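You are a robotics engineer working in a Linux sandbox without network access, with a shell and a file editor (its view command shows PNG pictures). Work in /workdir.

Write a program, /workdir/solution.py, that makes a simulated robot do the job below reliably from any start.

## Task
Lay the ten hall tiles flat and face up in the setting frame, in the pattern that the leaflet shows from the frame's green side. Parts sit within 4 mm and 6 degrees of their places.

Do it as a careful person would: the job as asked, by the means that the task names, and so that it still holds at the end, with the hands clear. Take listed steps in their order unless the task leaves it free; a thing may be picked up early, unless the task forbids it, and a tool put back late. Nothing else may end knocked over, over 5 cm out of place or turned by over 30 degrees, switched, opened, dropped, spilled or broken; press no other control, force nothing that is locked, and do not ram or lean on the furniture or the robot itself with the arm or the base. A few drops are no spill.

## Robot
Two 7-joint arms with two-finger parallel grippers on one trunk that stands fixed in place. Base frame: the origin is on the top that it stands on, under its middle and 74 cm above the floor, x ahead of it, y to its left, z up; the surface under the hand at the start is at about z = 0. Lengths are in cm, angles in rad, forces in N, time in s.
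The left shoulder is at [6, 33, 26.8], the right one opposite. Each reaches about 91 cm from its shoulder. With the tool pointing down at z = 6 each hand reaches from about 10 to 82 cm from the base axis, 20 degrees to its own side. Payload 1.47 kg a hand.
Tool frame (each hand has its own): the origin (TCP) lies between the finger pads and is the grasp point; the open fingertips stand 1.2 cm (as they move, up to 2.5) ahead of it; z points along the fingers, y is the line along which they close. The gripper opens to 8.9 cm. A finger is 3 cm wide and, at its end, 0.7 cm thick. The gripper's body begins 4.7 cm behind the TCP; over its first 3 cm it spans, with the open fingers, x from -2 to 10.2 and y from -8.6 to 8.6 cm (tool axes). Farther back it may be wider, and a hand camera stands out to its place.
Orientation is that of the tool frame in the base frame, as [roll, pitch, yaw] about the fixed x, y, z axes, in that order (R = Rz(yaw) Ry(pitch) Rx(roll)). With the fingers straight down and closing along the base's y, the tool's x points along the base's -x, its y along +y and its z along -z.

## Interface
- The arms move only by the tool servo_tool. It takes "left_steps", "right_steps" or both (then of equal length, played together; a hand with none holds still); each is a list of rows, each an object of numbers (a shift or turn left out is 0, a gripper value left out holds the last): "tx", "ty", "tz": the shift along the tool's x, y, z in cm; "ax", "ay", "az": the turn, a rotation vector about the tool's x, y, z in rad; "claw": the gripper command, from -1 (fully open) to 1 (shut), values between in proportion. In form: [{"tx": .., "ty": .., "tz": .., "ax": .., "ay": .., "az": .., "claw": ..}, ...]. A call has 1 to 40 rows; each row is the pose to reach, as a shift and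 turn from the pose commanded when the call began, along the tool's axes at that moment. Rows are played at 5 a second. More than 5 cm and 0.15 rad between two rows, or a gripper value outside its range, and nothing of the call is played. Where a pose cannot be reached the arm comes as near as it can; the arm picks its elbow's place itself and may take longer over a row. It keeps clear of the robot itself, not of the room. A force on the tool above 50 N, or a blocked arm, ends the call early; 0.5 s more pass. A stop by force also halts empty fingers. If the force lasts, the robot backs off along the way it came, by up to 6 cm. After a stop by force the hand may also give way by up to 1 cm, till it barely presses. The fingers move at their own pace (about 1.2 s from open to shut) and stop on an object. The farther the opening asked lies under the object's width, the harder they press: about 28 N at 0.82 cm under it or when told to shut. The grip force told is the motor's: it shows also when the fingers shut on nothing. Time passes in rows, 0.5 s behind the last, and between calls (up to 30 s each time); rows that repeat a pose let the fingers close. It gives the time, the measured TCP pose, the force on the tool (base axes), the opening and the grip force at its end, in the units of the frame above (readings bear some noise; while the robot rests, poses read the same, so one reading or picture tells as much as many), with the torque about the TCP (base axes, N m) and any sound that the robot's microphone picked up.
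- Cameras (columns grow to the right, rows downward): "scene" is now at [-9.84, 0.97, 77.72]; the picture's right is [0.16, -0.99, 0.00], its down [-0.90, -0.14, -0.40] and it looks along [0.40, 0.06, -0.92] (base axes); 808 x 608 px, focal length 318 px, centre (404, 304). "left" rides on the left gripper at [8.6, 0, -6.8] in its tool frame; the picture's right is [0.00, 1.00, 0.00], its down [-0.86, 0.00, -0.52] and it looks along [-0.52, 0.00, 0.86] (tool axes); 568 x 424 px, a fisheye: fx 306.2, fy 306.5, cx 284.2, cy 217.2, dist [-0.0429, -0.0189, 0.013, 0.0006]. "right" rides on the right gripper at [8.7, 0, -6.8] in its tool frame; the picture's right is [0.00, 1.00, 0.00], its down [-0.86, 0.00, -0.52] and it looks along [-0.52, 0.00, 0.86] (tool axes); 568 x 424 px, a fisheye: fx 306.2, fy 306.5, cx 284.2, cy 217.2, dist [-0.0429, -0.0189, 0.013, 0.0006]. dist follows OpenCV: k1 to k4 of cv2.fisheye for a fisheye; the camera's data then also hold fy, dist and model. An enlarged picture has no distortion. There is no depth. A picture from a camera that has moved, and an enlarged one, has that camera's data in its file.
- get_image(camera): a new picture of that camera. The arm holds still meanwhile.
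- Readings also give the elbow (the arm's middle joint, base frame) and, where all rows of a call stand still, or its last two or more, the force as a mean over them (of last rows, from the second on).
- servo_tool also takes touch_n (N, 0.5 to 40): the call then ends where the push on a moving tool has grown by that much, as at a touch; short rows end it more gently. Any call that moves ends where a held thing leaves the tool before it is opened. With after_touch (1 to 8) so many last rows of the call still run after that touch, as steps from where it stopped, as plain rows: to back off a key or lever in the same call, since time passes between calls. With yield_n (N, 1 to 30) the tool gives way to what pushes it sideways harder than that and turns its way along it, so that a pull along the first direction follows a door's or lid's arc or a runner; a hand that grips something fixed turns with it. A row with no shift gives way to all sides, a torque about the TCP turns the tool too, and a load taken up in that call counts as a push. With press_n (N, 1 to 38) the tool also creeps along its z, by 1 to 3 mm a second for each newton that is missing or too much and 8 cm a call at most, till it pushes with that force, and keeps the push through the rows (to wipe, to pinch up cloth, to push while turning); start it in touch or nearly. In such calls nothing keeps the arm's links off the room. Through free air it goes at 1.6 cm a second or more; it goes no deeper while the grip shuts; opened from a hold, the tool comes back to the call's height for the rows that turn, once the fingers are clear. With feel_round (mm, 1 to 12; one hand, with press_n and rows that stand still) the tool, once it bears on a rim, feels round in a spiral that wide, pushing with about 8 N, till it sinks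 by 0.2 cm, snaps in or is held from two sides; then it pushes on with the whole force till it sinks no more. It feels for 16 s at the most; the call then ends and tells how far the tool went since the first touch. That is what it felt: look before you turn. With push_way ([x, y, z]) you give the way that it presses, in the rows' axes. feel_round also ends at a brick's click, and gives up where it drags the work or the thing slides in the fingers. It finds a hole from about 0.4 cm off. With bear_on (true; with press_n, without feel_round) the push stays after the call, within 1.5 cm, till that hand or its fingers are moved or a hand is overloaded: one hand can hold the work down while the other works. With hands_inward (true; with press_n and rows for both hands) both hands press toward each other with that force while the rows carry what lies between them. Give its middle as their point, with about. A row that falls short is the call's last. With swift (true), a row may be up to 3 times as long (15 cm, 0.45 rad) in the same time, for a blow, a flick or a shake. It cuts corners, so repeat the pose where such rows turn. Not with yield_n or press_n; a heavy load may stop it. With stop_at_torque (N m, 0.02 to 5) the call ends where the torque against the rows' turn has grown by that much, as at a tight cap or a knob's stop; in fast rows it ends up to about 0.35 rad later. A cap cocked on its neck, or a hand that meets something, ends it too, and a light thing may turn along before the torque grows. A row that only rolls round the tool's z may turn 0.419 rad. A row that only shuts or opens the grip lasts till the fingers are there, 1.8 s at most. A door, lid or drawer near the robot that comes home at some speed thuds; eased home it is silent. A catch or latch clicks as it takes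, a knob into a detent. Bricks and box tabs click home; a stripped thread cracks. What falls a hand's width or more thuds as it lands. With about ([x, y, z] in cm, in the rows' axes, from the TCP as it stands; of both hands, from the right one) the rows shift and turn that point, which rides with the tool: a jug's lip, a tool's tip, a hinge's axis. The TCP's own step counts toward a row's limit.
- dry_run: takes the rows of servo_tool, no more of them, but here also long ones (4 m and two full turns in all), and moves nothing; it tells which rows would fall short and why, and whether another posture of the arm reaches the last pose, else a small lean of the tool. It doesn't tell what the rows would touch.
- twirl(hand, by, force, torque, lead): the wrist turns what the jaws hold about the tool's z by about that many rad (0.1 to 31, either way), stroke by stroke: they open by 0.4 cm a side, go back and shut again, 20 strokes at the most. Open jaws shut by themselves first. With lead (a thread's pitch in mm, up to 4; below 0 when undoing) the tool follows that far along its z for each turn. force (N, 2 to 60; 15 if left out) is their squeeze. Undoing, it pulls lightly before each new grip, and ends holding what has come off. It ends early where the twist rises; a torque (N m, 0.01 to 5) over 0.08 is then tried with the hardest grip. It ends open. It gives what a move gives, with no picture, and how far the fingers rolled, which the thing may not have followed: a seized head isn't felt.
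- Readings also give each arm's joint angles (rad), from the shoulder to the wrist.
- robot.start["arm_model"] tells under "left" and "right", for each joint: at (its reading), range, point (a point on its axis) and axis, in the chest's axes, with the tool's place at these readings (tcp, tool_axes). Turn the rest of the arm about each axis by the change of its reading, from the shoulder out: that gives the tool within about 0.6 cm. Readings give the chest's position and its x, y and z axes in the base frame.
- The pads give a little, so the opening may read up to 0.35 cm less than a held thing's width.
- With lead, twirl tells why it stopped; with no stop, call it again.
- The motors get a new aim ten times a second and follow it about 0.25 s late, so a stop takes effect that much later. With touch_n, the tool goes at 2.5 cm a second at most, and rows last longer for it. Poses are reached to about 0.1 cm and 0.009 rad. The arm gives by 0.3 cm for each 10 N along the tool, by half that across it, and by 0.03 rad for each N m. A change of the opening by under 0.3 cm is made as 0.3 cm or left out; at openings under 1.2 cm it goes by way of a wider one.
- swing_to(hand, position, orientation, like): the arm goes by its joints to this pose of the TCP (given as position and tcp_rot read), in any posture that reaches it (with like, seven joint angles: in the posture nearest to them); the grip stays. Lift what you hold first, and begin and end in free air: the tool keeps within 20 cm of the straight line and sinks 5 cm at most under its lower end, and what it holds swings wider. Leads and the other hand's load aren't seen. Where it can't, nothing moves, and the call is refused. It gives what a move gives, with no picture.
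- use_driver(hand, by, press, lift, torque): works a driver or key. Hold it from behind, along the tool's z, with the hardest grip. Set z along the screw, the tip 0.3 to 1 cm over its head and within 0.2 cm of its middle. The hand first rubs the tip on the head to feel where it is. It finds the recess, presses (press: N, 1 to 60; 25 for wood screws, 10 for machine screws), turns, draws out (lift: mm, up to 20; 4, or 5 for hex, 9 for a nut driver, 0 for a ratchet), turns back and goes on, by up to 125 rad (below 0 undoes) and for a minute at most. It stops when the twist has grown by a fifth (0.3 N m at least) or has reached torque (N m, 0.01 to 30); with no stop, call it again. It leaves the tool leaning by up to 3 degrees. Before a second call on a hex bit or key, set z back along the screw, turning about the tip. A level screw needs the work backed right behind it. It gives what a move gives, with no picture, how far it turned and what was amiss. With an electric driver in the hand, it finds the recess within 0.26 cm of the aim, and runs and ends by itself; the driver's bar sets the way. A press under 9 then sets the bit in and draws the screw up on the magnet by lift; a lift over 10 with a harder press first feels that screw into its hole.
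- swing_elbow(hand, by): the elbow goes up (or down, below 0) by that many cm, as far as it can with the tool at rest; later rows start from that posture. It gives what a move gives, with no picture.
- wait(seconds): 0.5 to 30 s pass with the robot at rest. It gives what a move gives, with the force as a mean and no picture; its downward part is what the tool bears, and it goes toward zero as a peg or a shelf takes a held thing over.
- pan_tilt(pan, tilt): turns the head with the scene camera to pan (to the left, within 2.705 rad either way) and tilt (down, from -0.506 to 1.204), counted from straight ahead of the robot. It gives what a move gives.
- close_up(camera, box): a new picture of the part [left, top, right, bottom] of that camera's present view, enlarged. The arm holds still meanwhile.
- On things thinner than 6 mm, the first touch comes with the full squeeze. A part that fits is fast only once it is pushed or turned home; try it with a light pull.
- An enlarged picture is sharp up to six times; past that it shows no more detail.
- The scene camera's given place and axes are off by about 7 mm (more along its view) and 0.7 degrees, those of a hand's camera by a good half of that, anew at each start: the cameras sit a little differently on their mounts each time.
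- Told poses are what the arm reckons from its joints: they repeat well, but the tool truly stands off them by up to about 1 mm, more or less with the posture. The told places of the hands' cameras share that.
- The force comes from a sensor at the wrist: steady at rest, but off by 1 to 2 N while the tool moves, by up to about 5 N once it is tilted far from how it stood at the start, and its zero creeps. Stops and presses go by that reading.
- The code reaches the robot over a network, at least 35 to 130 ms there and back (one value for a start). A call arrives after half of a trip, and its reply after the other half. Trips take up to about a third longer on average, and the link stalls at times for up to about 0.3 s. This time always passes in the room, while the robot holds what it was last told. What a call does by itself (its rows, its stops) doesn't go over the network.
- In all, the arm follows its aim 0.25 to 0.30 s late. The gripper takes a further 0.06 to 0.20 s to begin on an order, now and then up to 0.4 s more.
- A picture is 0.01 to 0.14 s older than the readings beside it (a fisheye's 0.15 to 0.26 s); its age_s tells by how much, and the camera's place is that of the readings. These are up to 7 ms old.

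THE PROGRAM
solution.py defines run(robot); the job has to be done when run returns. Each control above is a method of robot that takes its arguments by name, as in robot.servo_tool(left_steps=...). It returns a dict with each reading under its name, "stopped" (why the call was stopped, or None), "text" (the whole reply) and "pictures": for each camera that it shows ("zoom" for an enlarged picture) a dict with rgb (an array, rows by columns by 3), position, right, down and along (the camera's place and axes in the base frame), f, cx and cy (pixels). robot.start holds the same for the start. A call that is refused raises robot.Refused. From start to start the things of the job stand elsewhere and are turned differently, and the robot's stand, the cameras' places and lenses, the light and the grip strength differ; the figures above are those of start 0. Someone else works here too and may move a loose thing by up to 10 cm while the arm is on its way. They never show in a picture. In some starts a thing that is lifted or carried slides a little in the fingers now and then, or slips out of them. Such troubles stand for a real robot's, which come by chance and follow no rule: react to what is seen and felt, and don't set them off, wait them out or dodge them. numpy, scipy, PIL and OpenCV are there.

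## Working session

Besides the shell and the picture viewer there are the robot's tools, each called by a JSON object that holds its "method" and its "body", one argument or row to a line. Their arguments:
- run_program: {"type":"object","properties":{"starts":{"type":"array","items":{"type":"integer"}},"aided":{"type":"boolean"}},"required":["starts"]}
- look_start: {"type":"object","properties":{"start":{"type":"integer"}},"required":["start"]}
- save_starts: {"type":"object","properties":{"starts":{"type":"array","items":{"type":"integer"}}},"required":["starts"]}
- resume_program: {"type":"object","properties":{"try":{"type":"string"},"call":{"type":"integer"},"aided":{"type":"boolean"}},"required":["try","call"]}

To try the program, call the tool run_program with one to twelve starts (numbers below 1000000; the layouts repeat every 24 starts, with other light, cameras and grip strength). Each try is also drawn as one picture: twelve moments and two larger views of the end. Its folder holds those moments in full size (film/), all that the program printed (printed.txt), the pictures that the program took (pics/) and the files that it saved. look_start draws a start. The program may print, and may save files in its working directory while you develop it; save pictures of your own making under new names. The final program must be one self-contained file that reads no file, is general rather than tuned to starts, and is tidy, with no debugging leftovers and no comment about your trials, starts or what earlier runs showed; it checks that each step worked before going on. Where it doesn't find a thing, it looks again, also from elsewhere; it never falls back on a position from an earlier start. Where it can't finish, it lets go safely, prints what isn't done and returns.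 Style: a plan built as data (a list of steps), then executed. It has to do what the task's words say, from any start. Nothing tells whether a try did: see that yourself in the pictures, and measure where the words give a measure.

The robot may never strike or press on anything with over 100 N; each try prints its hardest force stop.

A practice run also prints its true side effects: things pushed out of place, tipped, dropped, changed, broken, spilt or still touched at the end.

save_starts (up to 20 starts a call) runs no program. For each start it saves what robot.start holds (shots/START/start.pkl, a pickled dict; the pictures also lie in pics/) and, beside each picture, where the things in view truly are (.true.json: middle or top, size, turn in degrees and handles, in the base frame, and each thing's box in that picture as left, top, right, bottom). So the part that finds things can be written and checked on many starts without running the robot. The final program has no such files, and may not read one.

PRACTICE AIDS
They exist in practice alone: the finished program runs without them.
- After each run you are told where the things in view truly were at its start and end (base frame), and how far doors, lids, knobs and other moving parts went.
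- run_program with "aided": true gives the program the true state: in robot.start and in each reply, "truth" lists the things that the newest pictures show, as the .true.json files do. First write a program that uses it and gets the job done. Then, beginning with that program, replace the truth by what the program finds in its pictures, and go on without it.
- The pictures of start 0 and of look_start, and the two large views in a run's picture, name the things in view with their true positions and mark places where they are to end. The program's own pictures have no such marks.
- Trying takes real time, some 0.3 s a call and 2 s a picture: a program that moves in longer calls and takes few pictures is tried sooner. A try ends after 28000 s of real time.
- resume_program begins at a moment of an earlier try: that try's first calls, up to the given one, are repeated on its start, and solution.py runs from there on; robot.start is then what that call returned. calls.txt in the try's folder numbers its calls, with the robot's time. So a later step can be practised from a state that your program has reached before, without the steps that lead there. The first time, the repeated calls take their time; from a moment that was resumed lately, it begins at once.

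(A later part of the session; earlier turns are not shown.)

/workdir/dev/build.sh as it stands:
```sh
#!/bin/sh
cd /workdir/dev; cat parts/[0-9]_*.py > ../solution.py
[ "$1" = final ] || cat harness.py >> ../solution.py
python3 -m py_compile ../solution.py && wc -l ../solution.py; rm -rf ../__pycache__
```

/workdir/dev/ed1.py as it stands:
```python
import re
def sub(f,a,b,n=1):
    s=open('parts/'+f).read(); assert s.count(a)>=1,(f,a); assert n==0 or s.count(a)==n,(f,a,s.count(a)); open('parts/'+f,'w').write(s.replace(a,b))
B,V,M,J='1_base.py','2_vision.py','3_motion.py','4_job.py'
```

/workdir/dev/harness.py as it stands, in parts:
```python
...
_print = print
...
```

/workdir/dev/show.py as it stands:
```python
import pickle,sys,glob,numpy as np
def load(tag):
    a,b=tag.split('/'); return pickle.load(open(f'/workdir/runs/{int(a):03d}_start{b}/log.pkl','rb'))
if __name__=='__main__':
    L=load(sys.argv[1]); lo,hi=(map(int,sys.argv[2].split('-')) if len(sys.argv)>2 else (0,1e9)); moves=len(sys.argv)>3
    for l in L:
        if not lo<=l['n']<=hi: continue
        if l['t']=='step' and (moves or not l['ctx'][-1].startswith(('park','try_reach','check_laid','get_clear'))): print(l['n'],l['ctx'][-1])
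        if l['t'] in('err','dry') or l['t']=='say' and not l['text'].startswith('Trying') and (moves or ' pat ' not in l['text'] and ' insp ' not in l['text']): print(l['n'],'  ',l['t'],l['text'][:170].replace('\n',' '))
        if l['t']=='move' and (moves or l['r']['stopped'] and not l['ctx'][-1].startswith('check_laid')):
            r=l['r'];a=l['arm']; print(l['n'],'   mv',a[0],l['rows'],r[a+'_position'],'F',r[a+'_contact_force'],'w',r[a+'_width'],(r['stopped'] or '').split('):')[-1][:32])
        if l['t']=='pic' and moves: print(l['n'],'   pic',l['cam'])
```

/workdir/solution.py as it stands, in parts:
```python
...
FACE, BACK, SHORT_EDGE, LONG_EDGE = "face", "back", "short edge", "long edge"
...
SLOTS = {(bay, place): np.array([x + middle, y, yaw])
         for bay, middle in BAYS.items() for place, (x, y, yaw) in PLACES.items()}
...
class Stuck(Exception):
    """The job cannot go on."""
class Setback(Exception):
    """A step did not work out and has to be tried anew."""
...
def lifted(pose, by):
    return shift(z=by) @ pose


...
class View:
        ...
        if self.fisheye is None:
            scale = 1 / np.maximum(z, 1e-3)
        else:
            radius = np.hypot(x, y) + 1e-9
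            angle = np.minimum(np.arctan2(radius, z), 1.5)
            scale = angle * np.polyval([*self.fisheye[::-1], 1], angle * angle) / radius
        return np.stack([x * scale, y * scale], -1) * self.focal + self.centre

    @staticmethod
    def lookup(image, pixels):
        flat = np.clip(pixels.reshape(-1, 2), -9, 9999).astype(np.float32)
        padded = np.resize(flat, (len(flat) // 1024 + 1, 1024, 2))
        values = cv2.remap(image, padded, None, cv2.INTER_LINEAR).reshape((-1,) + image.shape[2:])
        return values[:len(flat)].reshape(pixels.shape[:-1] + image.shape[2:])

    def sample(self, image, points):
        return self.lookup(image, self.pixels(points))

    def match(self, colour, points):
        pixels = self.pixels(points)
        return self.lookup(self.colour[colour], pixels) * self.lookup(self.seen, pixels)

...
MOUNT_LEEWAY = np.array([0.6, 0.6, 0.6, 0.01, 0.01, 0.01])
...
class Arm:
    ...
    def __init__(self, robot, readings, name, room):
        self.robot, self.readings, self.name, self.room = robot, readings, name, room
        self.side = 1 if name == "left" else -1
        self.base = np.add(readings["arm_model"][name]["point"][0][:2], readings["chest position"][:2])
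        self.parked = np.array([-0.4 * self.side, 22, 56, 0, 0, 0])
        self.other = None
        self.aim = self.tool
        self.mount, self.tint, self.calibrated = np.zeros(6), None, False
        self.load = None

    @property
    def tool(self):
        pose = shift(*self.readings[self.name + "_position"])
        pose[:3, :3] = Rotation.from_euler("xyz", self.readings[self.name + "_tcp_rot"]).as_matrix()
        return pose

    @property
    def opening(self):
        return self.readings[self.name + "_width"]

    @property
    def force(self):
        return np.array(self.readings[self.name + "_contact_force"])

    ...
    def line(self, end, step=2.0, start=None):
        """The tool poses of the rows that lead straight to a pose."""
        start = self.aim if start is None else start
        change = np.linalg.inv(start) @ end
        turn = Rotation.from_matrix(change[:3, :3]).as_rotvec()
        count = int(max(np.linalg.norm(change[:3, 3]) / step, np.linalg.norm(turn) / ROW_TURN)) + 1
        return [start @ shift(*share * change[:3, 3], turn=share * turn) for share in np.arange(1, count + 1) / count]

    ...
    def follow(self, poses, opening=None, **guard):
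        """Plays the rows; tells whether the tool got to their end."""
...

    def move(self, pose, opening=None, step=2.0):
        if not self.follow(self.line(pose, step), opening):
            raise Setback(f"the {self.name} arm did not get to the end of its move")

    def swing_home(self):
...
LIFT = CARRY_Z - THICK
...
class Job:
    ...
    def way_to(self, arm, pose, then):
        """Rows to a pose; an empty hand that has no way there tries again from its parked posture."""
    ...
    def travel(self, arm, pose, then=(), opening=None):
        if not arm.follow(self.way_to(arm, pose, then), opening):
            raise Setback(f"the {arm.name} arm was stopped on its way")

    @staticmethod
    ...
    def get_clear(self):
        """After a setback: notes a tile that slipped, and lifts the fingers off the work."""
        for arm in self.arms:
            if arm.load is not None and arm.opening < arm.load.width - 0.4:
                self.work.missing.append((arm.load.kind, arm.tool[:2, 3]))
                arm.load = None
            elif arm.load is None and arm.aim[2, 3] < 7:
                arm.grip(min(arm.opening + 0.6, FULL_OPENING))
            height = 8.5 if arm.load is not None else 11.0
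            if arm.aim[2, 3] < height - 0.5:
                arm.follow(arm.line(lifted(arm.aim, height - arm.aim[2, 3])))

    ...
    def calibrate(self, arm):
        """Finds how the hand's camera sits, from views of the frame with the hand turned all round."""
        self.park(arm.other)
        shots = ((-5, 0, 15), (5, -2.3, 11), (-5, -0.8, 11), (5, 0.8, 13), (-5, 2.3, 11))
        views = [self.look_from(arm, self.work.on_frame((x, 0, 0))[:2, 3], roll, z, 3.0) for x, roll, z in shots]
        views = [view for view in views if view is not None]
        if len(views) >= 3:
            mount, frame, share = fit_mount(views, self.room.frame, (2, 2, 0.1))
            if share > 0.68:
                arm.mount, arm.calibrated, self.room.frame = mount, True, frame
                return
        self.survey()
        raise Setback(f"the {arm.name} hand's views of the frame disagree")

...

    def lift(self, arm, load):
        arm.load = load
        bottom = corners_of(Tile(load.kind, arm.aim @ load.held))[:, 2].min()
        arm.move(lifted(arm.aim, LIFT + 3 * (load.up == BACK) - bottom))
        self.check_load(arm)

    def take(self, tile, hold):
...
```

```bash
cd /workdir/dev; cat > /tmp/e.py <<'EOF'
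exec(open('ed1.py').read())
sub(J,'''            if share > 0.68:
                arm.mount, arm.calibrated, self.room.frame = mount, True, frame
                return
''','''            repeated = np.all(np.abs(mount - arm.doubted_mount) < 0.3 * MOUNT_LEEWAY)
            if share > (0.35 if repeated else 0.7):
                arm.mount, arm.calibrated, self.room.frame = mount, True, frame
                return
            arm.doubted_mount = mount
''')
sub(M,'''        self.mount, self.tint, self.calibrated = np.zeros(6), None, False
''','''        self.mount, self.tint, self.calibrated = np.zeros(6), None, False
        self.doubted_mount = np.full(6, np.inf)  # a poor fit, which counts once the next one repeats it
''')
sub(M,'''    @property
    def is_parked(self):''','''    @property
    def has_lost_load(self):
        return self.load is not None and self.opening < self.load.width - 0.4

    @property
    def is_parked(self):''')
sub(M,'''    def move(self, pose, opening=None, step=2.0):
        if not self.follow(self.line(pose, step), opening):
            raise Setback(f"the {self.name} arm did not get to the end of its move")
''','''    def check_load(self):
        if self.has_lost_load:
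            raise Setback(f"the {self.load.kind} tile slipped out of the fingers")

    def go(self, poses, opening=None):
        """Plays the rows, and insists on getting to their end with what is held."""
        arrived = self.follow(poses, opening)
        self.check_load()
        if not arrived:
            raise Setback(f"the {self.name} arm did not get to the end of its move")

    def move(self, pose, opening=None, step=2.0):
        self.go(self.line(pose, step), opening)
''')
sub(J,'''        if not arm.follow(self.way_to(arm, pose, then), opening):
            raise Setback(f"the {arm.name} arm was stopped on its way")
''','''        arm.go(self.way_to(arm, pose, then), opening)
''')
sub(J,"if arm.load is not None and arm.opening < arm.load.width - 0.4:","if arm.has_lost_load:")
sub(J,'''        arm.move(lifted(arm.aim, LIFT + 3 * (load.up == BACK) - bottom))
        self.check_load(arm)
''','''        arm.move(lifted(arm.aim, LIFT + 3 * (load.up == BACK) - bottom))
''')
sub(J,'''    def lift(self, arm, load):''','''    @staticmethod
    def lift(arm, load):''')
sub(J,'''    @staticmethod
    def check_load(arm):
        if arm.opening < arm.load.width - 0.4:
            raise Setback(f"the {arm.load.kind} tile slipped out of the fingers")

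''','')
sub(J,"self.check_load(arm)","arm.check_load()",0)
EOF
python3 /tmp/e.py; cat > exp5.py <<'EOF'

# dev test: the first surveys fail, and the job is given up with a tile in the fingers
_S = dict(leaf=0, pat=0, laid=0)
_fl, _rp, _si = find_leaflet, read_pattern, Job.set_in
def find_leaflet(view):
    _S['leaf'] += 1
    return None if _S['leaf'] <= 3 else _fl(view)
def read_pattern(view, leaflet):
    _S['pat'] += 1; r = _rp(view, leaflet); _print('pattern', r and ''.join(r[s][:2] for s in SLOTS))
    return None if _S['pat'] <= (1 if leaflet[1] > 0 else 2) else r
def _giver(self, slot, seat):
    _S['laid'] += 1
    if _S['laid'] == 3: raise Stuck('test')
    return _si(self, slot, seat)
Job.set_in = _giver
EOF
./build.sh; cat exp5.py >> ../solution.py; grep -n "check_load" parts/*.py | wc -l
```

```text
2108 ../solution.py
7
```

{"method": "run_program", "body": {
  "starts": [1,3],
  "aided": true
}}

```text
start 1: the program ran to its end; ended at 170 s after 123 calls; force stops 0; side effects: none; picture: runs/023_start1/film.png
truly, at the start (base frame, cm): tile setting frame middle [34.4, 21.6, 1.3], turned -6.0 degrees; red flower tile middle [19.7, 1.5, 0.8], turned -98.0 degrees; black mitred tile middle [26.0, 50.8, 0.8], turned -117.0 degrees; black mitred tile middle [23.5, -20.8, 0.8], turned 178.0 degrees; cream mitred tile middle [47.2, -0.2, 0.8], turned 84.0 degrees; cream mitred tile middle [19.3, 62.3, 0.8], turned 17.0 degrees; blue flower tile middle [32.6, 62.1, 0.8], turned 108.0 degrees; cream mitred tile middle [55.9, 59.6, 0.8], turned -115.0 degrees; cream mitred tile middle [36.7, 3.5, 0.8], turned 179.0 degrees; black mitred tile middle [38.7, 43.9, 0.8], turned -121.0 degrees; black mitred tile middle [31.9, -4.5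, 0.8], turned -179.0 degrees; hall tile leaflet middle [64.8, 24.3, 13.3], turned -100.0 degrees
truly, at the end (base frame, cm): tile setting frame middle [34.4, 21.6, 1.3], turned -6.0 degrees; red flower tile middle [19.7, 1.4, 0.8], turned -97.0 degrees; black mitred tile middle [26.0, 50.8, 0.8], turned -117.0 degrees; black mitred tile middle [23.5, -20.8, 0.8], turned 178.0 degrees; cream mitred tile middle [47.2, -0.2, 0.8], turned 84.0 degrees; cream mitred tile middle [19.3, 62.3, 0.8], turned 17.0 degrees; blue flower tile middle [32.6, 62.1, 0.8], turned 108.0 degrees; cream mitred tile middle [36.7, 3.5, 0.8], turned 179.0 degrees; black mitred tile middle [25.2, 22.9, 2.7], turned -96.0 degrees; black mitred tile middle [29.5, 26.0, 2.7], turned 173.0 degrees
pattern blblrecrcrcrcrblblbl
pattern blblrecrcrcrcrblblbl
GOOD 2 worst 0.33 1.0 laid 2 dry 15 cpu 18 setbacks 2 ['Stopped: test.', 'Not laid: middle slot of the left bay, right slot of the left bay, near slot of the left bay, left slot of the right bay, far slot of the right bay, middle slot of the right bay, right slot of the right bay, near slot of the right bay']

start 3: the program ran to its end; ended at 171 s after 130 calls; force stops 0; side effects: none; picture: runs/023_start3/film.png
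truly, at the start (base frame, cm): tile setting frame middle [30.1, -37.9, 1.3], turned 175.0 degrees; red flower tile middle [38.8, -58.7, 0.8], turned -166.0 degrees; black mitred tile middle [30.5, -12.8, 0.8], turned 18.0 degrees; black mitred tile middle [8.2, -52.6, 0.8], turned 60.0 degrees; cream mitred tile middle [27.9, -81.7, 0.8], turned -175.0 degrees; cream mitred tile middle [51.4, 7.4, 0.8], turned 143.0 degrees; blue flower tile middle [38.7, -4.4, 0.8], turned 76.0 degrees; cream mitred tile middle [5.6, -18.3, 0.8], turned -107.0 degrees; cream mitred tile middle [13.5, -67.1, 0.8], turned 110.0 degrees; black mitred tile middle [27.7, 3.9, 0.8], turned 105.0 degrees; black mitred tile middle [31.1, -64.1, 0.8], turned -103.0 degrees; hall tile leaflet middle [58.4, -35.4, 13.3], turned -93.0 degrees
truly, at the end (base frame, cm): tile setting frame middle [30.1, -37.9, 1.3], turned 175.0 degrees; red flower tile middle [38.8, -58.7, 0.8], turned -166.0 degrees; black mitred tile middle [39.4, -38.7, 2.7], turned 85.0 degrees; black mitred tile middle [8.2, -52.6, 0.8], turned 60.0 degrees; cream mitred tile middle [27.9, -81.7, 0.8], turned -175.0 degrees; cream mitred tile middle [51.4, 7.4, 0.8], turned 143.0 degrees; blue flower tile middle [38.7, -4.4, 0.8], turned 76.0 degrees; cream mitred tile middle [5.6, -18.3, 0.8], turned -107.0 degrees; cream mitred tile middle [13.5, -67.1, 0.8], turned 110.0 degrees; black mitred tile middle [35.4, -42.3, 2.7], turned -5.0 degrees; black mitred tile middle [31.1, -64.1, 0.8], turned -103.0 degrees
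pattern blblrecrcrcrcrblblbl
pattern blblrecrcrcrcrblblbl
pattern blblrecrcrcrcrblblbl
GOOD 2 worst 0.27 0.0 laid 2 dry 15 cpu 23 setbacks 3 ['Stopped: test.', 'Not laid: middle slot of the left bay, right slot of the left bay, near slot of the left bay, left slot of the right bay, far slot of the right bay, middle slot of the right bay, right slot of the right bay, near slot of the right bay']
```

```bash
cd /workdir/dev; ./build.sh final; awk 'length>120{print FILENAME":"NR": "length}' ../solution.py; grep -c "_S\[\|HARNESS" ../solution.py; md5sum ../solution.py
```

```text
2025 ../solution.py
0
372ed68f2606448aca2eebc72f062ba7  ../solution.py
```

{"method": "run_program", "body": {
  "starts": [2400,2401,2402,2403,2404,2405,2406,2407,2408,2409,2410,2411]
}}

```text
start 2400: the program ran to its end; ended at 597 s after 427 calls; force stops 0; side effects: none; picture: runs/024_start2400/film.png
truly, at the start (base frame, cm): tile setting frame middle [33.8, 0.6, 1.3], turned -89.0 degrees; red flower tile middle [41.4, -28.7, 0.8], turned -85.0 degrees; black mitred tile middle [13.2, 7.5, 0.8], turned -152.0 degrees; black mitred tile middle [21.2, -35.3, 0.8], turned 54.0 degrees; cream mitred tile middle [32.6, -20.1, 0.8], turned 150.0 degrees; cream mitred tile middle [31.0, 43.2, 0.8], turned 141.0 degrees; blue flower tile middle [19.6, 45.9, 0.8], turned -165.0 degrees; cream mitred tile middle [8.6, 24.3, 0.8], turned 173.0 degrees; cream mitred tile middle [14.2, -4.8, 0.8], turned 154.0 degrees; black mitred tile middle [36.0, 24.3, 0.8], turned 32.0 degrees; black mitred tile middle [13.7, -21.2, 0.8], turned 132.0 degrees; hall tile leaflet middle [62.0, -2.2, 13.3], turned -95.0 degrees
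truly, at the end (base frame, cm): tile setting frame middle [33.8, 0.6, 1.3], turned -89.0 degrees; red flower tile middle [33.8, 6.1, 2.7], turned 91.0 degrees; black mitred tile middle [33.6, 9.9, 2.7], turned -179.0 degrees; black mitred tile middle [34.0, -8.6, 2.7], turned 2.0 degrees; cream mitred tile middle [29.9, 5.9, 2.7], turned -89.0 degrees; cream mitred tile middle [33.9, -0.9, 2.7], turned -179.0 degrees; blue flower tile middle [34.0, -4.8, 2.7], turned 91.0 degrees; cream mitred tile middle [37.8, -4.6, 2.7], turned 91.0 degrees; cream mitred tile middle [33.9, 2.3, 2.7], turned 1.0 degrees; black mitred tile middle [37.6, 6.3, 2.7], turned 91.0 degrees; black mitred tile middle [30.1, -4.9, 2.7], turned -89.0 degrees
Trying again: the black tile is not where it was
Trying again: the red tile slipped out of the fingers
All ten tiles are laid.

start 2401: the program ran to its end; ended at 803 s after 540 calls; force stops 0; side effects: none; picture: runs/024_start2401/film.png
truly, at the start (base frame, cm): tile setting frame middle [34.4, 21.6, 1.3], turned -6.0 degrees; red flower tile middle [19.7, 1.5, 0.8], turned -98.0 degrees; black mitred tile middle [26.0, 50.8, 0.8], turned -117.0 degrees; black mitred tile middle [23.5, -20.8, 0.8], turned 178.0 degrees; cream mitred tile middle [47.2, -0.2, 0.8], turned 84.0 degrees; cream mitred tile middle [19.3, 62.3, 0.8], turned 17.0 degrees; blue flower tile middle [32.6, 62.1, 0.8], turned 108.0 degrees; cream mitred tile middle [55.9, 59.6, 0.8], turned -115.0 degrees; cream mitred tile middle [36.7, 3.5, 0.8], turned 179.0 degrees; black mitred tile middle [38.7, 43.9, 0.8], turned -121.0 degrees; black mitred tile middle [31.9, -4.5, 0.8], turned -179.0 degrees; hall tile leaflet middle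 [64.8, 24.3, 13.3], turned -100.0 degrees
truly, at the end (base frame, cm): tile setting frame middle [34.4, 21.6, 1.3], turned -6.0 degrees; red flower tile middle [28.9, 22.3, 2.7], turned 174.0 degrees; black mitred tile middle [43.7, 20.8, 2.7], turned 84.0 degrees; black mitred tile middle [39.5, 17.2, 2.7], turned -7.0 degrees; cream mitred tile middle [28.6, 18.3, 2.7], turned -6.0 degrees; cream mitred tile middle [35.9, 21.3, 2.7], turned -96.0 degrees; blue flower tile middle [39.8, 21.0, 2.7], turned 84.0 degrees; cream mitred tile middle [40.3, 24.9, 2.7], turned 174.0 degrees; cream mitred tile middle [32.8, 21.8, 2.7], turned 84.0 degrees; black mitred tile middle [25.1, 22.6, 2.7], turned -96.0 degrees; black mitred tile middle [29.4, 26.0, 2.7], turned 174.0 degrees
Trying again: the grip on the blue tile failed
Trying again: the black tile slipped out of the fingers
Trying again: the tile does not lie flat in the near slot of the right bay
Trying again: the tile does not lie flat in the near slot of the right bay
Trying again: the grip on the black tile failed
All ten tiles are laid.

start 2402: the program ran to its end; ended at 496 s after 360 calls; force stops 0; side effects: none; picture: runs/024_start2402/film.png
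truly, at the start (base frame, cm): tile setting frame middle [35.9, -9.8, 1.3], turned -89.0 degrees; red flower tile middle [32.6, -41.8, 0.8], turned -39.0 degrees; black mitred tile middle [22.0, 34.0, 0.8], turned 174.0 degrees; black mitred tile middle [29.1, -49.9, 0.8], turned 20.0 degrees; cream mitred tile middle [18.5, -16.4, 0.8], turned 169.0 degrees; cream mitred tile middle [30.5, 25.9, 0.8], turned 6.0 degrees; blue flower tile middle [7.3, 10.5, 0.8], turned -170.0 degrees; cream mitred tile middle [19.6, 6.0, 0.8], turned -117.0 degrees; cream mitred tile middle [23.2, -32.4, 0.8], turned 110.0 degrees; black mitred tile middle [33.4, 11.2, 0.8], turned -26.0 degrees; black mitred tile middle [45.6, -42.4, 0.8], turned 132.0 degrees; hall tile leaflet middle [60.1, -9.6, 13.3], turned -88.0 degrees
truly, at the end (base frame, cm): tile setting frame middle [35.9, -9.8, 1.3], turned -89.0 degrees; red flower tile middle [35.9, -4.3, 2.7], turned -178.0 degrees; black mitred tile middle [32.2, -15.1, 2.7], turned -88.0 degrees; black mitred tile middle [36.2, -18.9, 2.7], turned 1.0 degrees; cream mitred tile middle [36.0, -8.1, 2.7], turned 1.0 degrees; cream mitred tile middle [36.0, -11.3, 2.7], turned -179.0 degrees; blue flower tile middle [36.1, -15.1, 2.7], turned 90.0 degrees; cream mitred tile middle [32.0, -4.3, 2.7], turned -89.0 degrees; cream mitred tile middle [39.9, -15.1, 2.7], turned 91.0 degrees; black mitred tile middle [35.8, -0.5, 2.7], turned -179.0 degrees; black mitred tile middle [39.7, -4.2, 2.7], turned 91.0 degrees
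All ten tiles are laid.

start 2403: the program ran to its end; ended at 609 s after 563 calls; force stops 0; side effects: none; picture: runs/024_start2403/film.png
truly, at the start (base frame, cm): tile setting frame middle [30.1, -37.9, 1.3], turned 175.0 degrees; red flower tile middle [38.8, -58.7, 0.8], turned -166.0 degrees; black mitred tile middle [30.5, -12.8, 0.8], turned 18.0 degrees; black mitred tile middle [8.2, -52.6, 0.8], turned 60.0 degrees; cream mitred tile middle [27.9, -81.7, 0.8], turned -175.0 degrees; cream mitred tile middle [51.4, 7.3, 0.8], turned 143.0 degrees; blue flower tile middle [38.7, -4.4, 0.8], turned 76.0 degrees; cream mitred tile middle [5.6, -18.3, 0.8], turned -107.0 degrees; cream mitred tile middle [13.4, -67.1, 0.8], turned 110.0 degrees; black mitred tile middle [27.7, 3.8, 0.8], turned 105.0 degrees; black mitred tile middle [31.0, -64.1, 0.8], turned -103.0 degrees; tile sealer tub middle [66.0, 27.0, 3.8], turned -76.0 degrees; hall tile leaflet middle [58.4, -35.4, 13.3], turned -93.0 degrees
truly, at the end (base frame, cm): tile setting frame middle [30.1, -37.9, 1.3], turned 175.0 degrees; red flower tile middle [35.6, -38.4, 2.7], turned 83.0 degrees; black mitred tile middle [39.4, -38.7, 2.7], turned 85.0 degrees; black mitred tile middle [8.2, -52.6, 0.8], turned 60.0 degrees; cream mitred tile middle [35.9, -34.6, 2.7], turned 175.0 degrees; cream mitred tile middle [28.6, -37.9, 2.7], turned 85.0 degrees; blue flower tile middle [39.0, -6.0, 0.8], turned 45.0 degrees; cream mitred tile middle [24.4, -41.4, 2.7], turned -5.0 degrees; cream mitred tile middle [31.8, -38.2, 2.7], turned -95.0 degrees; black mitred tile middle [27.7, 3.8, 0.8], turned 105.0 degrees; black mitred tile middle [35.5, -42.4, 2.7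], turned -5.0 degrees
Trying again: the right arm has no way there
Trying again: the right arm has no way there
Trying again: the right arm has no way there
Trying again: the right arm has no way there
Trying again: the right arm has no way there
Trying again: the right arm has no way there
Trying again: the right arm has no way there
Trying again: the right arm has no way there
Trying again: the right arm has no way there
Trying again: the right arm has no way there
Trying again: the right arm has no way there
Trying again: the right arm has no way there
Trying again: the right arm has no way there
Trying again: the right arm has no way there
Trying again: the right arm has no way there
Stopped: the step 'lay' keeps failing.
Not laid: middle slot of the right bay, right slot of the right bay, near slot of the right bay

start 2404: the program ran to its end; ended at 575 s after 417 calls; force stops 0; side effects: none; picture: runs/024_start2404/film.png
truly, at the start (base frame, cm): tile setting frame middle [33.1, 5.3, 1.3], turned -88.0 degrees; red flower tile middle [20.1, -19.0, 0.8], turned -99.0 degrees; black mitred tile middle [13.8, 6.4, 0.8], turned 63.0 degrees; black mitred tile middle [41.3, -16.5, 0.8], turned 153.0 degrees; cream mitred tile middle [44.3, -33.5, 0.8], turned 0.0 degrees; cream mitred tile middle [45.2, 32.3, 0.8], turned -106.0 degrees; blue flower tile middle [14.9, 20.8, 0.8], turned 58.0 degrees; cream mitred tile middle [19.8, 38.1, 0.8], turned 83.0 degrees; cream mitred tile middle [26.6, -35.3, 0.8], turned 56.0 degrees; black mitred tile middle [13.6, -9.9, 0.8], turned 152.0 degrees; black mitred tile middle [41.3, -45.0, 0.8], turned 36.0 degrees; hall tile leaflet middle [59.9, -8.9, 13.3], turned -86.0 degrees
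truly, at the end (base frame, cm): tile setting frame middle [33.1, 5.3, 1.3], turned -88.0 degrees; red flower tile middle [32.9, 10.7, 2.7], turned 92.0 degrees; black mitred tile middle [33.6, -3.8, 2.7], turned 2.0 degrees; black mitred tile middle [33.0, 14.6, 2.7], turned -178.0 degrees; cream mitred tile middle [33.1, 3.8, 2.7], turned -178.0 degrees; cream mitred tile middle [33.2, 6.8, 2.7], turned 3.0 degrees; blue flower tile middle [33.3, 0.0, 2.7], turned -88.0 degrees; cream mitred tile middle [37.1, 0.2, 2.7], turned 92.0 degrees; cream mitred tile middle [29.1, 10.5, 2.7], turned -88.0 degrees; black mitred tile middle [36.8, 10.9, 2.7], turned 92.0 degrees; black mitred tile middle [29.6, -0.2, 2.7], turned -88.0 degrees
Trying again: the cream tile slipped out of the fingers
All ten tiles are laid.

start 2405: the program ran to its end; ended at 450 s after 342 calls; force stops 0; side effects: none; picture: runs/024_start2405/film.png
truly, at the start (base frame, cm): tile setting frame middle [29.4, 20.9, 1.3], turned -98.0 degrees; red flower tile middle [29.5, 0.7, 0.8], turned -179.0 degrees; black mitred tile middle [44.3, 23.9, 0.8], turned 90.0 degrees; black mitred tile middle [39.4, -4.6, 0.8], turned -63.0 degrees; cream mitred tile middle [24.4, -25.9, 0.8], turned 4.0 degrees; cream mitred tile middle [49.0, 41.7, 0.8], turned 7.0 degrees; blue flower tile middle [27.2, 48.7, 0.8], turned -99.0 degrees; cream mitred tile middle [20.8, 68.9, 0.8], turned -56.0 degrees; cream mitred tile middle [50.5, -16.0, 0.8], turned 39.0 degrees; black mitred tile middle [12.6, 44.9, 0.8], turned -125.0 degrees; black mitred tile middle [14.7, -5.3, 0.8], turned -15.0 degrees; hall tile leaflet middle [60.1, 14.7, 13.3], turned -99.0 degrees
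truly, at the end (base frame, cm): tile setting frame middle [29.4, 20.9, 1.3], turned -98.0 degrees; red flower tile middle [30.4, 26.3, 2.7], turned -98.0 degrees; black mitred tile middle [30.8, 30.2, 2.7], turned 172.0 degrees; black mitred tile middle [34.1, 25.9, 2.7], turned 82.0 degrees; cream mitred tile middle [26.4, 26.8, 2.7], turned -98.0 degrees; cream mitred tile middle [29.8, 22.5, 2.7], turned -9.0 degrees; blue flower tile middle [28.8, 15.7, 2.7], turned 172.0 degrees; cream mitred tile middle [32.6, 15.2, 2.7], turned 82.0 degrees; cream mitred tile middle [29.4, 19.4, 2.7], turned 172.0 degrees; black mitred tile middle [25.0, 16.2, 2.7], turned -97.0 degrees; black mitred tile middle [28.4, 11.8, 2.7], turned -8.0 degrees
All ten tiles are laid.

start 2406: the program ran to its end; ended at 523 s after 374 calls; force stops 0; side effects: none; picture: runs/024_start2406/film.png
truly, at the start (base frame, cm): tile setting frame middle [35.4, -10.2, 1.3], turned -95.0 degrees; red flower tile middle [12.7, -13.0, 0.8], turned -105.0 degrees; black mitred tile middle [22.8, 30.7, 0.8], turned -159.0 degrees; black mitred tile middle [36.2, -53.1, 0.8], turned 51.0 degrees; cream mitred tile middle [21.8, -35.3, 0.8], turned 106.0 degrees; cream mitred tile middle [37.2, 11.4, 0.8], turned 130.0 degrees; blue flower tile middle [38.4, 25.2, 0.8], turned 41.0 degrees; cream mitred tile middle [15.0, 0.2, 0.8], turned -23.0 degrees; cream mitred tile middle [52.9, -44.2, 0.8], turned 151.0 degrees; black mitred tile middle [13.1, 15.3, 0.8], turned 148.0 degrees; black mitred tile middle [44.1, -33.2, 0.8], turned -73.0 degrees; hall tile leaflet middle [59.9, -5.3, 13.3], turned -90.0 degrees
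truly, at the end (base frame, cm): tile setting frame middle [35.4, -10.2, 1.3], turned -95.0 degrees; red flower tile middle [35.9, -4.8, 2.7], turned 84.0 degrees; black mitred tile middle [31.1, -15.1, 2.7], turned -94.0 degrees; black mitred tile middle [39.7, -4.9, 2.7], turned 84.0 degrees; cream mitred tile middle [38.8, -15.8, 2.7], turned 85.0 degrees; cream mitred tile middle [35.7, -8.6, 2.7], turned -6.0 degrees; blue flower tile middle [35.0, -15.4, 2.7], turned -6.0 degrees; cream mitred tile middle [35.2, -11.6, 2.7], turned 175.0 degrees; cream mitred tile middle [32.1, -4.5, 2.7], turned -96.0 degrees; black mitred tile middle [34.7, -19.4, 2.7], turned -5.0 degrees; black mitred tile middle [36.2, -0.9, 2.7], turned 175.0 degrees
Trying again: the grip on the black tile failed
All ten tiles are laid.

start 2407: the program ran to its end; ended at 552 s after 392 calls; force stops 0; side effects: none; picture: runs/024_start2407/film.png
truly, at the start (base frame, cm): tile setting frame middle [26.1, -3.3, 1.3], turned 1.0 degrees; red flower tile middle [56.0, -31.1, 0.8], turned -105.0 degrees; black mitred tile middle [40.5, 13.1, 0.8], turned 170.0 degrees; black mitred tile middle [15.9, -44.1, 0.8], turned 123.0 degrees; cream mitred tile middle [42.0, -19.6, 0.8], turned -132.0 degrees; cream mitred tile middle [13.9, 15.2, 0.8], turned 57.0 degrees; blue flower tile middle [28.0, 30.5, 0.8], turned -62.0 degrees; cream mitred tile middle [46.0, 39.1, 0.8], turned 96.0 degrees; cream mitred tile middle [7.5, -20.2, 0.8], turned -66.0 degrees; black mitred tile middle [37.1, 44.9, 0.8], turned 30.0 degrees; black mitred tile middle [39.9, -36.8, 0.8], turned -167.0 degrees; hall tile leaflet middle [59.9, 9.8, 13.3], turned -91.0 degrees
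truly, at the end (base frame, cm): tile setting frame middle [26.1, -3.3, 1.3], turned 1.0 degrees; red flower tile middle [20.7, -3.4, 2.7], turned 180.0 degrees; black mitred tile middle [20.4, 0.5, 2.7], turned -179.0 degrees; black mitred tile middle [31.5, -6.8, 2.7], turned 2.0 degrees; cream mitred tile middle [20.8, -7.2, 2.7], turned 1.0 degrees; cream mitred tile middle [24.5, -3.3, 2.7], turned 91.0 degrees; blue flower tile middle [31.4, -3.0, 2.7], turned 1.0 degrees; cream mitred tile middle [27.6, -3.3, 2.7], turned -89.0 degrees; cream mitred tile middle [31.3, 0.8, 2.7], turned -179.0 degrees; black mitred tile middle [35.2, -2.9, 2.7], turned 92.0 degrees; black mitred tile middle [16.8, -3.6, 2.7], turned -89.0 degrees
Trying again: the cream tile is not where it was
All ten tiles are laid.

start 2408: the program ran to its end; ended at 582 s after 427 calls; force stops 0; side effects: none; picture: runs/024_start2408/film.png
truly, at the start (base frame, cm): tile setting frame middle [34.4, -7.6, 1.3], turned 106.0 degrees; red flower tile middle [29.5, -29.0, 0.8], turned 76.0 degrees; black mitred tile middle [12.3, -0.5, 0.8], turned 133.0 degrees; black mitred tile middle [43.8, -45.2, 0.8], turned 52.0 degrees; cream mitred tile middle [19.9, -46.9, 0.8], turned -9.0 degrees; cream mitred tile middle [44.8, 23.7, 0.8], turned -22.0 degrees; blue flower tile middle [19.8, 33.1, 0.8], turned -72.0 degrees; cream mitred tile middle [18.5, 16.2, 0.8], turned 106.0 degrees; cream mitred tile middle [17.5, -26.9, 0.8], turned -86.0 degrees; black mitred tile middle [5.5, 17.9, 0.8], turned -11.0 degrees; black mitred tile middle [30.2, -45.0, 0.8], turned -56.0 degrees; hall tile leaflet middle [61.8, -8.6, 13.3], turned -95.0 degrees
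truly, at the end (base frame, cm): tile setting frame middle [34.4, -7.6, 1.3], turned 106.0 degrees; red flower tile middle [35.9, -12.9, 2.7], turned 16.0 degrees; black mitred tile middle [32.2, -13.9, 2.7], turned -73.0 degrees; black mitred tile middle [37.1, -16.5, 2.7], turned 16.0 degrees; cream mitred tile middle [34.0, -6.2, 2.7], turned 16.0 degrees; cream mitred tile middle [34.9, -9.2, 2.7], turned -164.0 degrees; blue flower tile middle [32.9, -2.5, 2.7], turned -164.0 degrees; cream mitred tile middle [39.6, -11.7, 2.7], turned 106.0 degrees; cream mitred tile middle [29.1, -3.7, 2.7], turned -74.0 degrees; black mitred tile middle [36.6, -1.4, 2.7], turned 105.0 degrees; black mitred tile middle [31.7, 1.0, 2.7], turned -164.0 degrees
Trying again: the fingertips did not find the cream tile's face
Trying again: the left hand's views of the frame disagree
All ten tiles are laid.

start 2409: the program ran to its end; ended at 525 s after 368 calls; force stops 0; side effects: none; picture: runs/024_start2409/film.png
truly, at the start (base frame, cm): tile setting frame middle [42.4, 25.1, 1.3], turned -68.0 degrees; red flower tile middle [17.5, 20.4, 0.8], turned 55.0 degrees; black mitred tile middle [75.2, 42.6, 0.8], turned 106.0 degrees; black mitred tile middle [11.5, 2.0, 0.8], turned -151.0 degrees; cream mitred tile middle [14.2, -6.0, 0.8], turned -119.0 degrees; cream mitred tile middle [50.9, 53.2, 0.8], turned 29.0 degrees; blue flower tile middle [51.2, 64.6, 0.8], turned -161.0 degrees; cream mitred tile middle [70.8, 32.3, 0.8], turned -47.0 degrees; cream mitred tile middle [27.2, -15.7, 0.8], turned 76.0 degrees; black mitred tile middle [59.9, 42.8, 0.8], turned -120.0 degrees; black mitred tile middle [6.7, 11.2, 0.8], turned 57.0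 degrees; hall tile leaflet middle [57.2, -1.4, 13.3], turned -133.0 degrees
truly, at the end (base frame, cm): tile setting frame middle [42.4, 25.1, 1.3], turned -68.0 degrees; red flower tile middle [40.3, 30.3, 2.7], turned -67.0 degrees; black mitred tile middle [38.9, 33.8, 2.7], turned -158.0 degrees; black mitred tile middle [40.9, 18.8, 2.7], turned -67.0 degrees; cream mitred tile middle [47.8, 21.9, 2.7], turned 112.0 degrees; cream mitred tile middle [41.8, 26.7, 2.7], turned 23.0 degrees; blue flower tile middle [44.3, 20.3, 2.7], turned 23.0 degrees; cream mitred tile middle [36.8, 28.7, 2.7], turned -68.0 degrees; cream mitred tile middle [42.8, 23.8, 2.7], turned -158.0 degrees; black mitred tile middle [43.9, 31.6, 2.7], turned 113.0 degrees; black mitred tile middle [46.0, 16.7, 2.7], turned 23.0 degrees
All ten tiles are laid.

start 2410: the program ran to its end; ended at 555 s after 381 calls; force stops 0; side effects: none; picture: runs/024_start2410/film.png
truly, at the start (base frame, cm): tile setting frame middle [32.6, 23.8, 1.3], turned -95.0 degrees; red flower tile middle [52.0, -6.4, 0.8], turned 60.0 degrees; black mitred tile middle [32.7, 66.3, 0.8], turned -79.0 degrees; black mitred tile middle [12.5, 6.8, 0.8], turned 66.0 degrees; cream mitred tile middle [45.7, 2.7, 0.8], turned 166.0 degrees; cream mitred tile middle [15.0, 62.6, 0.8], turned -20.0 degrees; blue flower tile middle [42.7, 62.5, 0.8], turned 165.0 degrees; cream mitred tile middle [23.5, 45.9, 0.8], turned -43.0 degrees; cream mitred tile middle [26.0, -13.3, 0.8], turned 92.0 degrees; black mitred tile middle [52.1, 28.6, 0.8], turned 102.0 degrees; black mitred tile middle [33.7, -19.7, 0.8], turned 67.0 degrees; hall tile leaflet middle [67.2, 26.2, 13.3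], turned -93.0 degrees
truly, at the end (base frame, cm): tile setting frame middle [32.6, 23.8, 1.3], turned -95.0 degrees; red flower tile middle [33.2, 29.3, 2.7], turned -95.0 degrees; black mitred tile middle [32.1, 14.7, 2.7], turned -6.0 degrees; black mitred tile middle [37.1, 29.0, 2.7], turned 85.0 degrees; cream mitred tile middle [32.7, 22.3, 2.7], turned 175.0 degrees; cream mitred tile middle [36.1, 18.2, 2.7], turned 85.0 degrees; blue flower tile middle [32.3, 18.5, 2.7], turned 84.0 degrees; cream mitred tile middle [33.1, 25.4, 2.7], turned -5.0 degrees; cream mitred tile middle [29.4, 29.5, 2.7], turned -95.0 degrees; black mitred tile middle [28.4, 18.8, 2.7], turned -95.0 degrees; black mitred tile middle [33.5, 33.0, 2.7], turned 175.0 degrees
Trying again: the fingers met something beside the black tile
All ten tiles are laid.

start 2411: the program ran to its end; ended at 500 s after 353 calls; force stops 0; side effects: none; picture: runs/024_start2411/film.png
truly, at the start (base frame, cm): tile setting frame middle [40.8, -13.1, 1.3], turned -45.0 degrees; red flower tile middle [47.2, -52.2, 0.8], turned -152.0 degrees; black mitred tile middle [29.6, -25.5, 0.8], turned 3.0 degrees; black mitred tile middle [52.9, -38.6, 0.8], turned -107.0 degrees; cream mitred tile middle [31.4, -43.3, 0.8], turned -143.0 degrees; cream mitred tile middle [26.4, 4.6, 0.8], turned 154.0 degrees; blue flower tile middle [33.0, 19.4, 0.8], turned 87.0 degrees; cream mitred tile middle [15.9, -19.1, 0.8], turned -166.0 degrees; cream mitred tile middle [76.3, -30.2, 0.8], turned 128.0 degrees; black mitred tile middle [1.4, -13.8, 0.8], turned -126.0 degrees; black mitred tile middle [57.5, -56.9, 0.8], turned 72.0 degrees; hall tile leaflet middle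 [61.1, 0.8, 13.3], turned -37.0 degrees
truly, at the end (base frame, cm): tile setting frame middle [40.8, -13.1, 1.3], turned -45.0 degrees; red flower tile middle [37.0, -9.1, 2.7], turned -45.0 degrees; black mitred tile middle [39.7, -6.4, 2.7], turned 135.0 degrees; black mitred tile middle [34.3, -6.4, 2.7], turned -135.0 degrees; cream mitred tile middle [34.3, -11.9, 2.7], turned -45.0 degrees; cream mitred tile middle [39.9, -11.8, 2.7], turned 45.0 degrees; blue flower tile middle [44.6, -16.8, 2.7], turned -45.0 degrees; cream mitred tile middle [47.4, -14.1, 2.7], turned 135.0 degrees; cream mitred tile middle [42.0, -14.1, 2.7], turned -135.0 degrees; black mitred tile middle [42.1, -19.6, 2.7], turned -45.0 degrees; black mitred tile middle [47.5, -19.4, 2.7], turned 45.0 degrees
Trying again: the black tile is not where it was
All ten tiles are laid.
```

```bash
cd /workdir/dev; cp ../solution.py final_024.py; ./build.sh; grep -n "swing_to\|pan_tilt" ../runs/024_start2403/calls.txt
```

```text
2108 ../solution.py
3:3 15.0 s pan_tilt
```

{"method": "run_program", "body": {
  "starts": [2403],
  "aided": true
}}

```text
start 2403: the program ran to its end; ended at 726 s after 606 calls; force stops 0; side effects: none; picture: runs/025_start2403/film.png
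truly, at the start (base frame, cm): tile setting frame middle [30.1, -37.9, 1.3], turned 175.0 degrees; red flower tile middle [38.8, -58.7, 0.8], turned -166.0 degrees; black mitred tile middle [30.5, -12.8, 0.8], turned 18.0 degrees; black mitred tile middle [8.2, -52.6, 0.8], turned 60.0 degrees; cream mitred tile middle [27.9, -81.7, 0.8], turned -175.0 degrees; cream mitred tile middle [51.4, 7.3, 0.8], turned 143.0 degrees; blue flower tile middle [38.7, -4.4, 0.8], turned 76.0 degrees; cream mitred tile middle [5.6, -18.3, 0.8], turned -107.0 degrees; cream mitred tile middle [13.4, -67.1, 0.8], turned 110.0 degrees; black mitred tile middle [27.7, 3.8, 0.8], turned 105.0 degrees; black mitred tile middle [31.0, -64.1, 0.8], turned -103.0 degrees; tile sealer tub middle [66.0, 27.0, 3.8], turned -76.0 degrees; hall tile leaflet middle [58.4, -35.4, 13.3], turned -93.0 degrees
truly, at the end (base frame, cm): tile setting frame middle [30.1, -37.9, 1.3], turned 175.0 degrees; red flower tile middle [35.6, -38.4, 2.7], turned -4.0 degrees; black mitred tile middle [39.4, -38.7, 2.7], turned 85.0 degrees; black mitred tile middle [25.4, -33.7, 2.7], turned 176.0 degrees; cream mitred tile middle [35.9, -34.6, 2.7], turned 175.0 degrees; cream mitred tile middle [28.7, -38.0, 2.7], turned 85.0 degrees; blue flower tile middle [24.9, -37.6, 2.7], turned -5.0 degrees; cream mitred tile middle [24.5, -41.4, 2.7], turned -5.0 degrees; cream mitred tile middle [31.8, -38.2, 2.7], turned -94.0 degrees; black mitred tile middle [21.1, -37.2, 2.7], turned -95.0 degrees; black mitred tile middle [35.4, -42.3, 2.7], turned -5.0 degrees
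GOOD 10 worst 0.36 1.0 laid 10 dry 123 cpu 29 setbacks 11 []
```

View /workdir/runs/024_start2403/film.png

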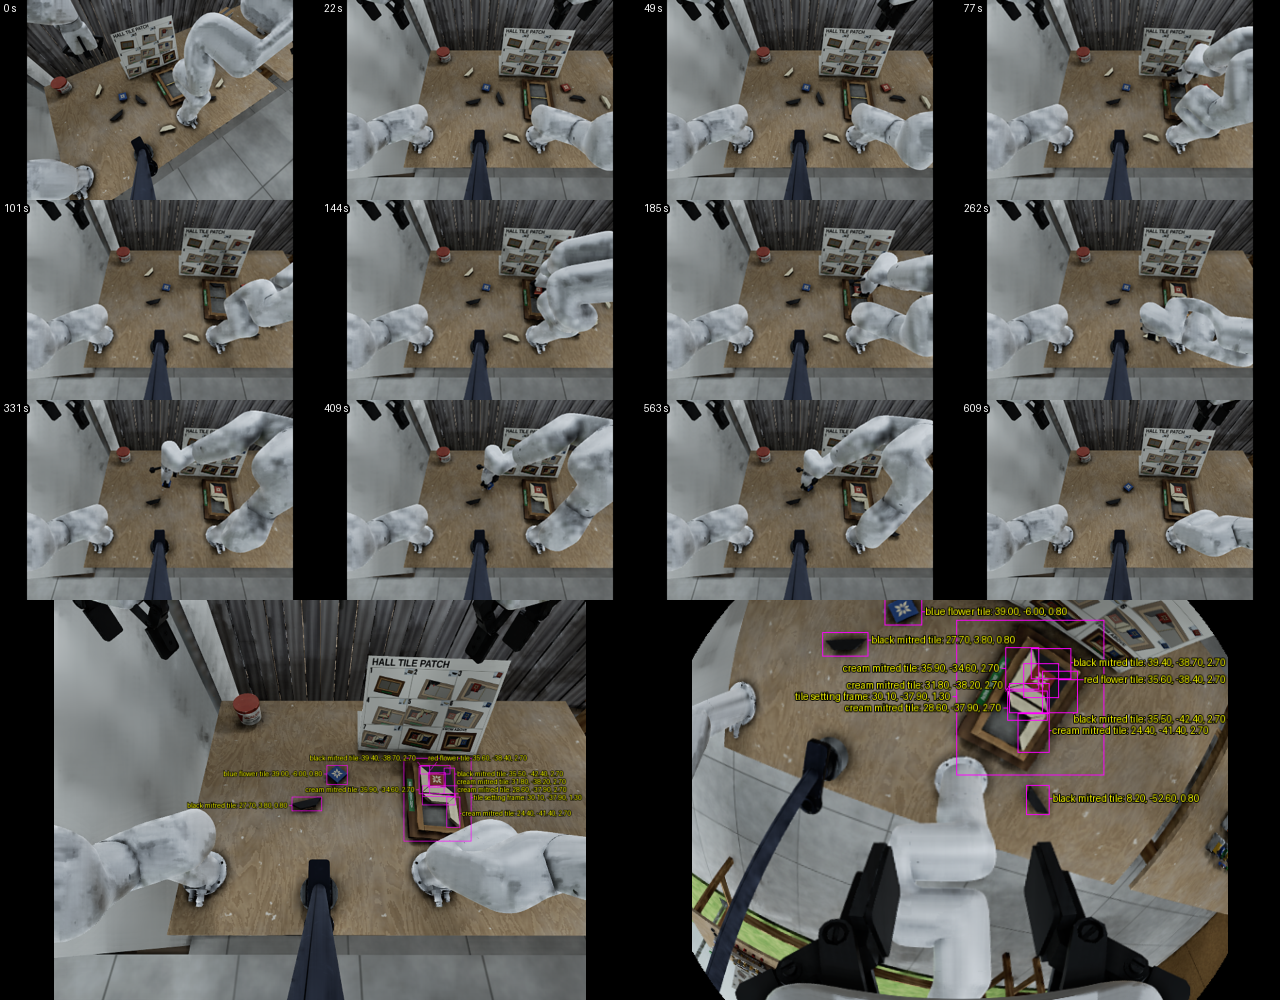

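```bash
cd /workdir/dev; python3 show.py 25/2403 | cut -c1-200 | grep -v "force on the tool chang" | sed -n '18,75p'
```

```text
174 take cream(51.5,7.4,1.6 t0 face s0.95) r/180/0.0
184 set_in right-left r/180/0.0
199 drag r cream(5.6,-18.4,1.6 t0 face s0.98) T T
211 take cream(10.4,-13.4,1.6 t0 face s1.00) r/180/0.0
221 set_in right-far r/180/0.0
238 take blue(38.7,-4.5,1.6 t0 face s1.00) r/90/0.0
248 set_in right-middle r/180/0.0
249    dry right hand would fall short: row 19 (row 19: joint 4, 7 at its end (1 is at the shoulder); short by 3.3 cm and 0.0 rad; another posture of the arm reaches the last pose)
250    dry right hand would fall short: row 19 (row 19: joint 4, 7 at its end (1 is at the shoulder); short by 3.3 cm and 0.0 rad; another posture of the arm reaches the last pose)
251    dry right hand would fall short: row 19 (row 19: joint 4, 7 at its end (1 is at the shoulder); short by 3.3 cm and 0.0 rad; another posture of the arm reaches the last pose)
252    dry right hand would fall short: row 19 (row 19: joint 4, 7 at its end (1 is at the shoulder); short by 3.3 cm and 0.0 rad; another posture of the arm reaches the last pose)
252    err the right arm has no way there
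252 put_down r [39.0, -6.0, 5.5]
260 take blue(39.0,-6.0,1.6 t0 face s0.80) r/90/0.0
270 set_in right-middle r/180/0.0
271    dry right hand would fall short: row 16, 17 (row 16: joint 4, 7 at its end (1 is at the shoulder); short by 0.6 cm and 0.07 rad; another posture of the arm reaches the last p
272    dry right hand would fall short: row 16, 17 (row 16: joint 4, 7 at its end (1 is at the shoulder); short by 0.7 cm and 0.122 rad; another posture of the arm reaches the last 
273    dry right hand would fall short: row 16, 17 (row 16: joint 4, 7 at its end (1 is at the shoulder); short by 0.6 cm and 0.07 rad; another posture of the arm reaches the last p
274    dry right hand would fall short: row 16, 17 (row 16: joint 4, 7 at its end (1 is at the shoulder); short by 0.7 cm and 0.122 rad; another posture of the arm reaches the last 
274    err the right arm has no way there
274 put_down r [39.0, -6.0, 5.5]
282 take blue(39.0,-6.0,1.6 t0 face s0.80) r/90/0.0
292 set_in right-middle r/180/0.0
293    dry right hand would fall short: row 17 (row 17: joint 4, 7 at its end (1 is at the shoulder); short by 3.3 cm and 0.0 rad; another posture of the arm reaches the last pose)
294    dry right hand would fall short: row 17 (row 17: joint 4, 7 at its end (1 is at the shoulder); short by 3.3 cm and 0.0 rad; another posture of the arm reaches the last pose)
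295    dry right hand would fall short: row 17 (row 17: joint 4, 7 at its end (1 is at the shoulder); short by 3.3 cm and 0.0 rad; another posture of the arm reaches the last pose)
296    dry right hand would fall short: row 17 (row 17: joint 4, 7 at its end (1 is at the shoulder); short by 3.3 cm and 0.0 rad; another posture of the arm reaches the last pose)
296    err the right arm has no way there
296 put_down r [39.0, -6.0, 5.5]
304 take blue(39.0,-6.0,1.6 t0 face s0.80) r/90/0.0
314 set_in right-middle r/180/0.0
315    dry right hand would fall short: row 16, 17 (row 16: joint 4, 7 at its end (1 is at the shoulder); short by 0.6 cm and 0.07 rad; another posture of the arm reaches the last p
316    dry right hand would fall short: row 16, 17 (row 16: joint 4, 7 at its end (1 is at the shoulder); short by 0.7 cm and 0.122 rad; another posture of the arm reaches the last 
317    dry right hand would fall short: row 16, 17 (row 16: joint 4, 7 at its end (1 is at the shoulder); short by 0.6 cm and 0.07 rad; another posture of the arm reaches the last p
318    dry right hand would fall short: row 16, 17 (row 16: joint 4, 7 at its end (1 is at the shoulder); short by 0.7 cm and 0.122 rad; another posture of the arm reaches the last 
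318    err the right arm has no way there
318 put_down r [39.0, -6.0, 5.5]
326 take blue(39.0,-6.0,1.6 t0 face s0.80) r/90/0.0
336 set_in right-middle r/180/0.0
337    dry right hand would fall short: row 16, 17 (row 16: joint 4, 7 at its end (1 is at the shoulder); short by 0.4 cm and 0.035 rad; another posture of the arm reaches the last 
338    dry right hand would fall short: row 16, 17 (row 16: the arm would meet the robot's body; short by 0.3 cm and 0.052 rad; another posture of the arm reaches the last pose)
339    dry right hand would fall short: row 16, 17 (row 16: joint 4, 7 at its end (1 is at the shoulder); short by 0.4 cm and 0.035 rad; another posture of the arm reaches the last 
340    dry right hand would fall short: row 16, 17 (row 16: the arm would meet the robot's body; short by 0.3 cm and 0.052 rad; another posture of the arm reaches the last pose)
340    err the right arm has no way there
340 put_down r [39.0, -6.0, 5.5]
348 take blue(39.0,-6.0,1.6 t0 face s0.80) r/90/0.0
358 set_in right-middle r/180/0.0
359    dry right hand would fall short: row 17 (row 17: joint 4, 7 at its end (1 is at the shoulder); short by 3.3 cm and 0.0 rad; another posture of the arm reaches the last pose)
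360    dry right hand would fall short: row 17 (row 17: the arm would meet the robot's body; short by 3.1 cm and 0.017 rad; another posture of the arm reaches the last pose)
361    dry right hand would fall short: row 17 (row 17: joint 4, 7 at its end (1 is at the shoulder); short by 3.3 cm and 0.0 rad; another posture of the arm reaches the last pose)
362    dry right hand would fall short: row 17 (row 17: the arm would meet the robot's body; short by 3.1 cm and 0.017 rad; another posture of the arm reaches the last pose)
362    err the right arm has no way there
362 put_down r [39.0, -6.0, 5.5]
370 take blue(39.0,-6.0,1.6 t0 face s0.80) r/90/0.0
380 set_in right-middle r/180/0.0
381    dry right hand would fall short: row 16, 17 (row 16: joint 4, 7 at its end (1 is at the shoulder); short by 0.6 cm and 0.07 rad; another posture of the arm reaches the last p
382    dry right hand would fall short: row 16, 17 (row 16: the arm would meet the robot's body; short by 0.5 cm and 0.105 rad; another posture of the arm reaches the last pose)
383    dry right hand would fall short: row 16, 17 (row 16: joint 4, 7 at its end (1 is at the shoulder); short by 0.6 cm and 0.07 rad; another posture of the arm reaches the last p
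```

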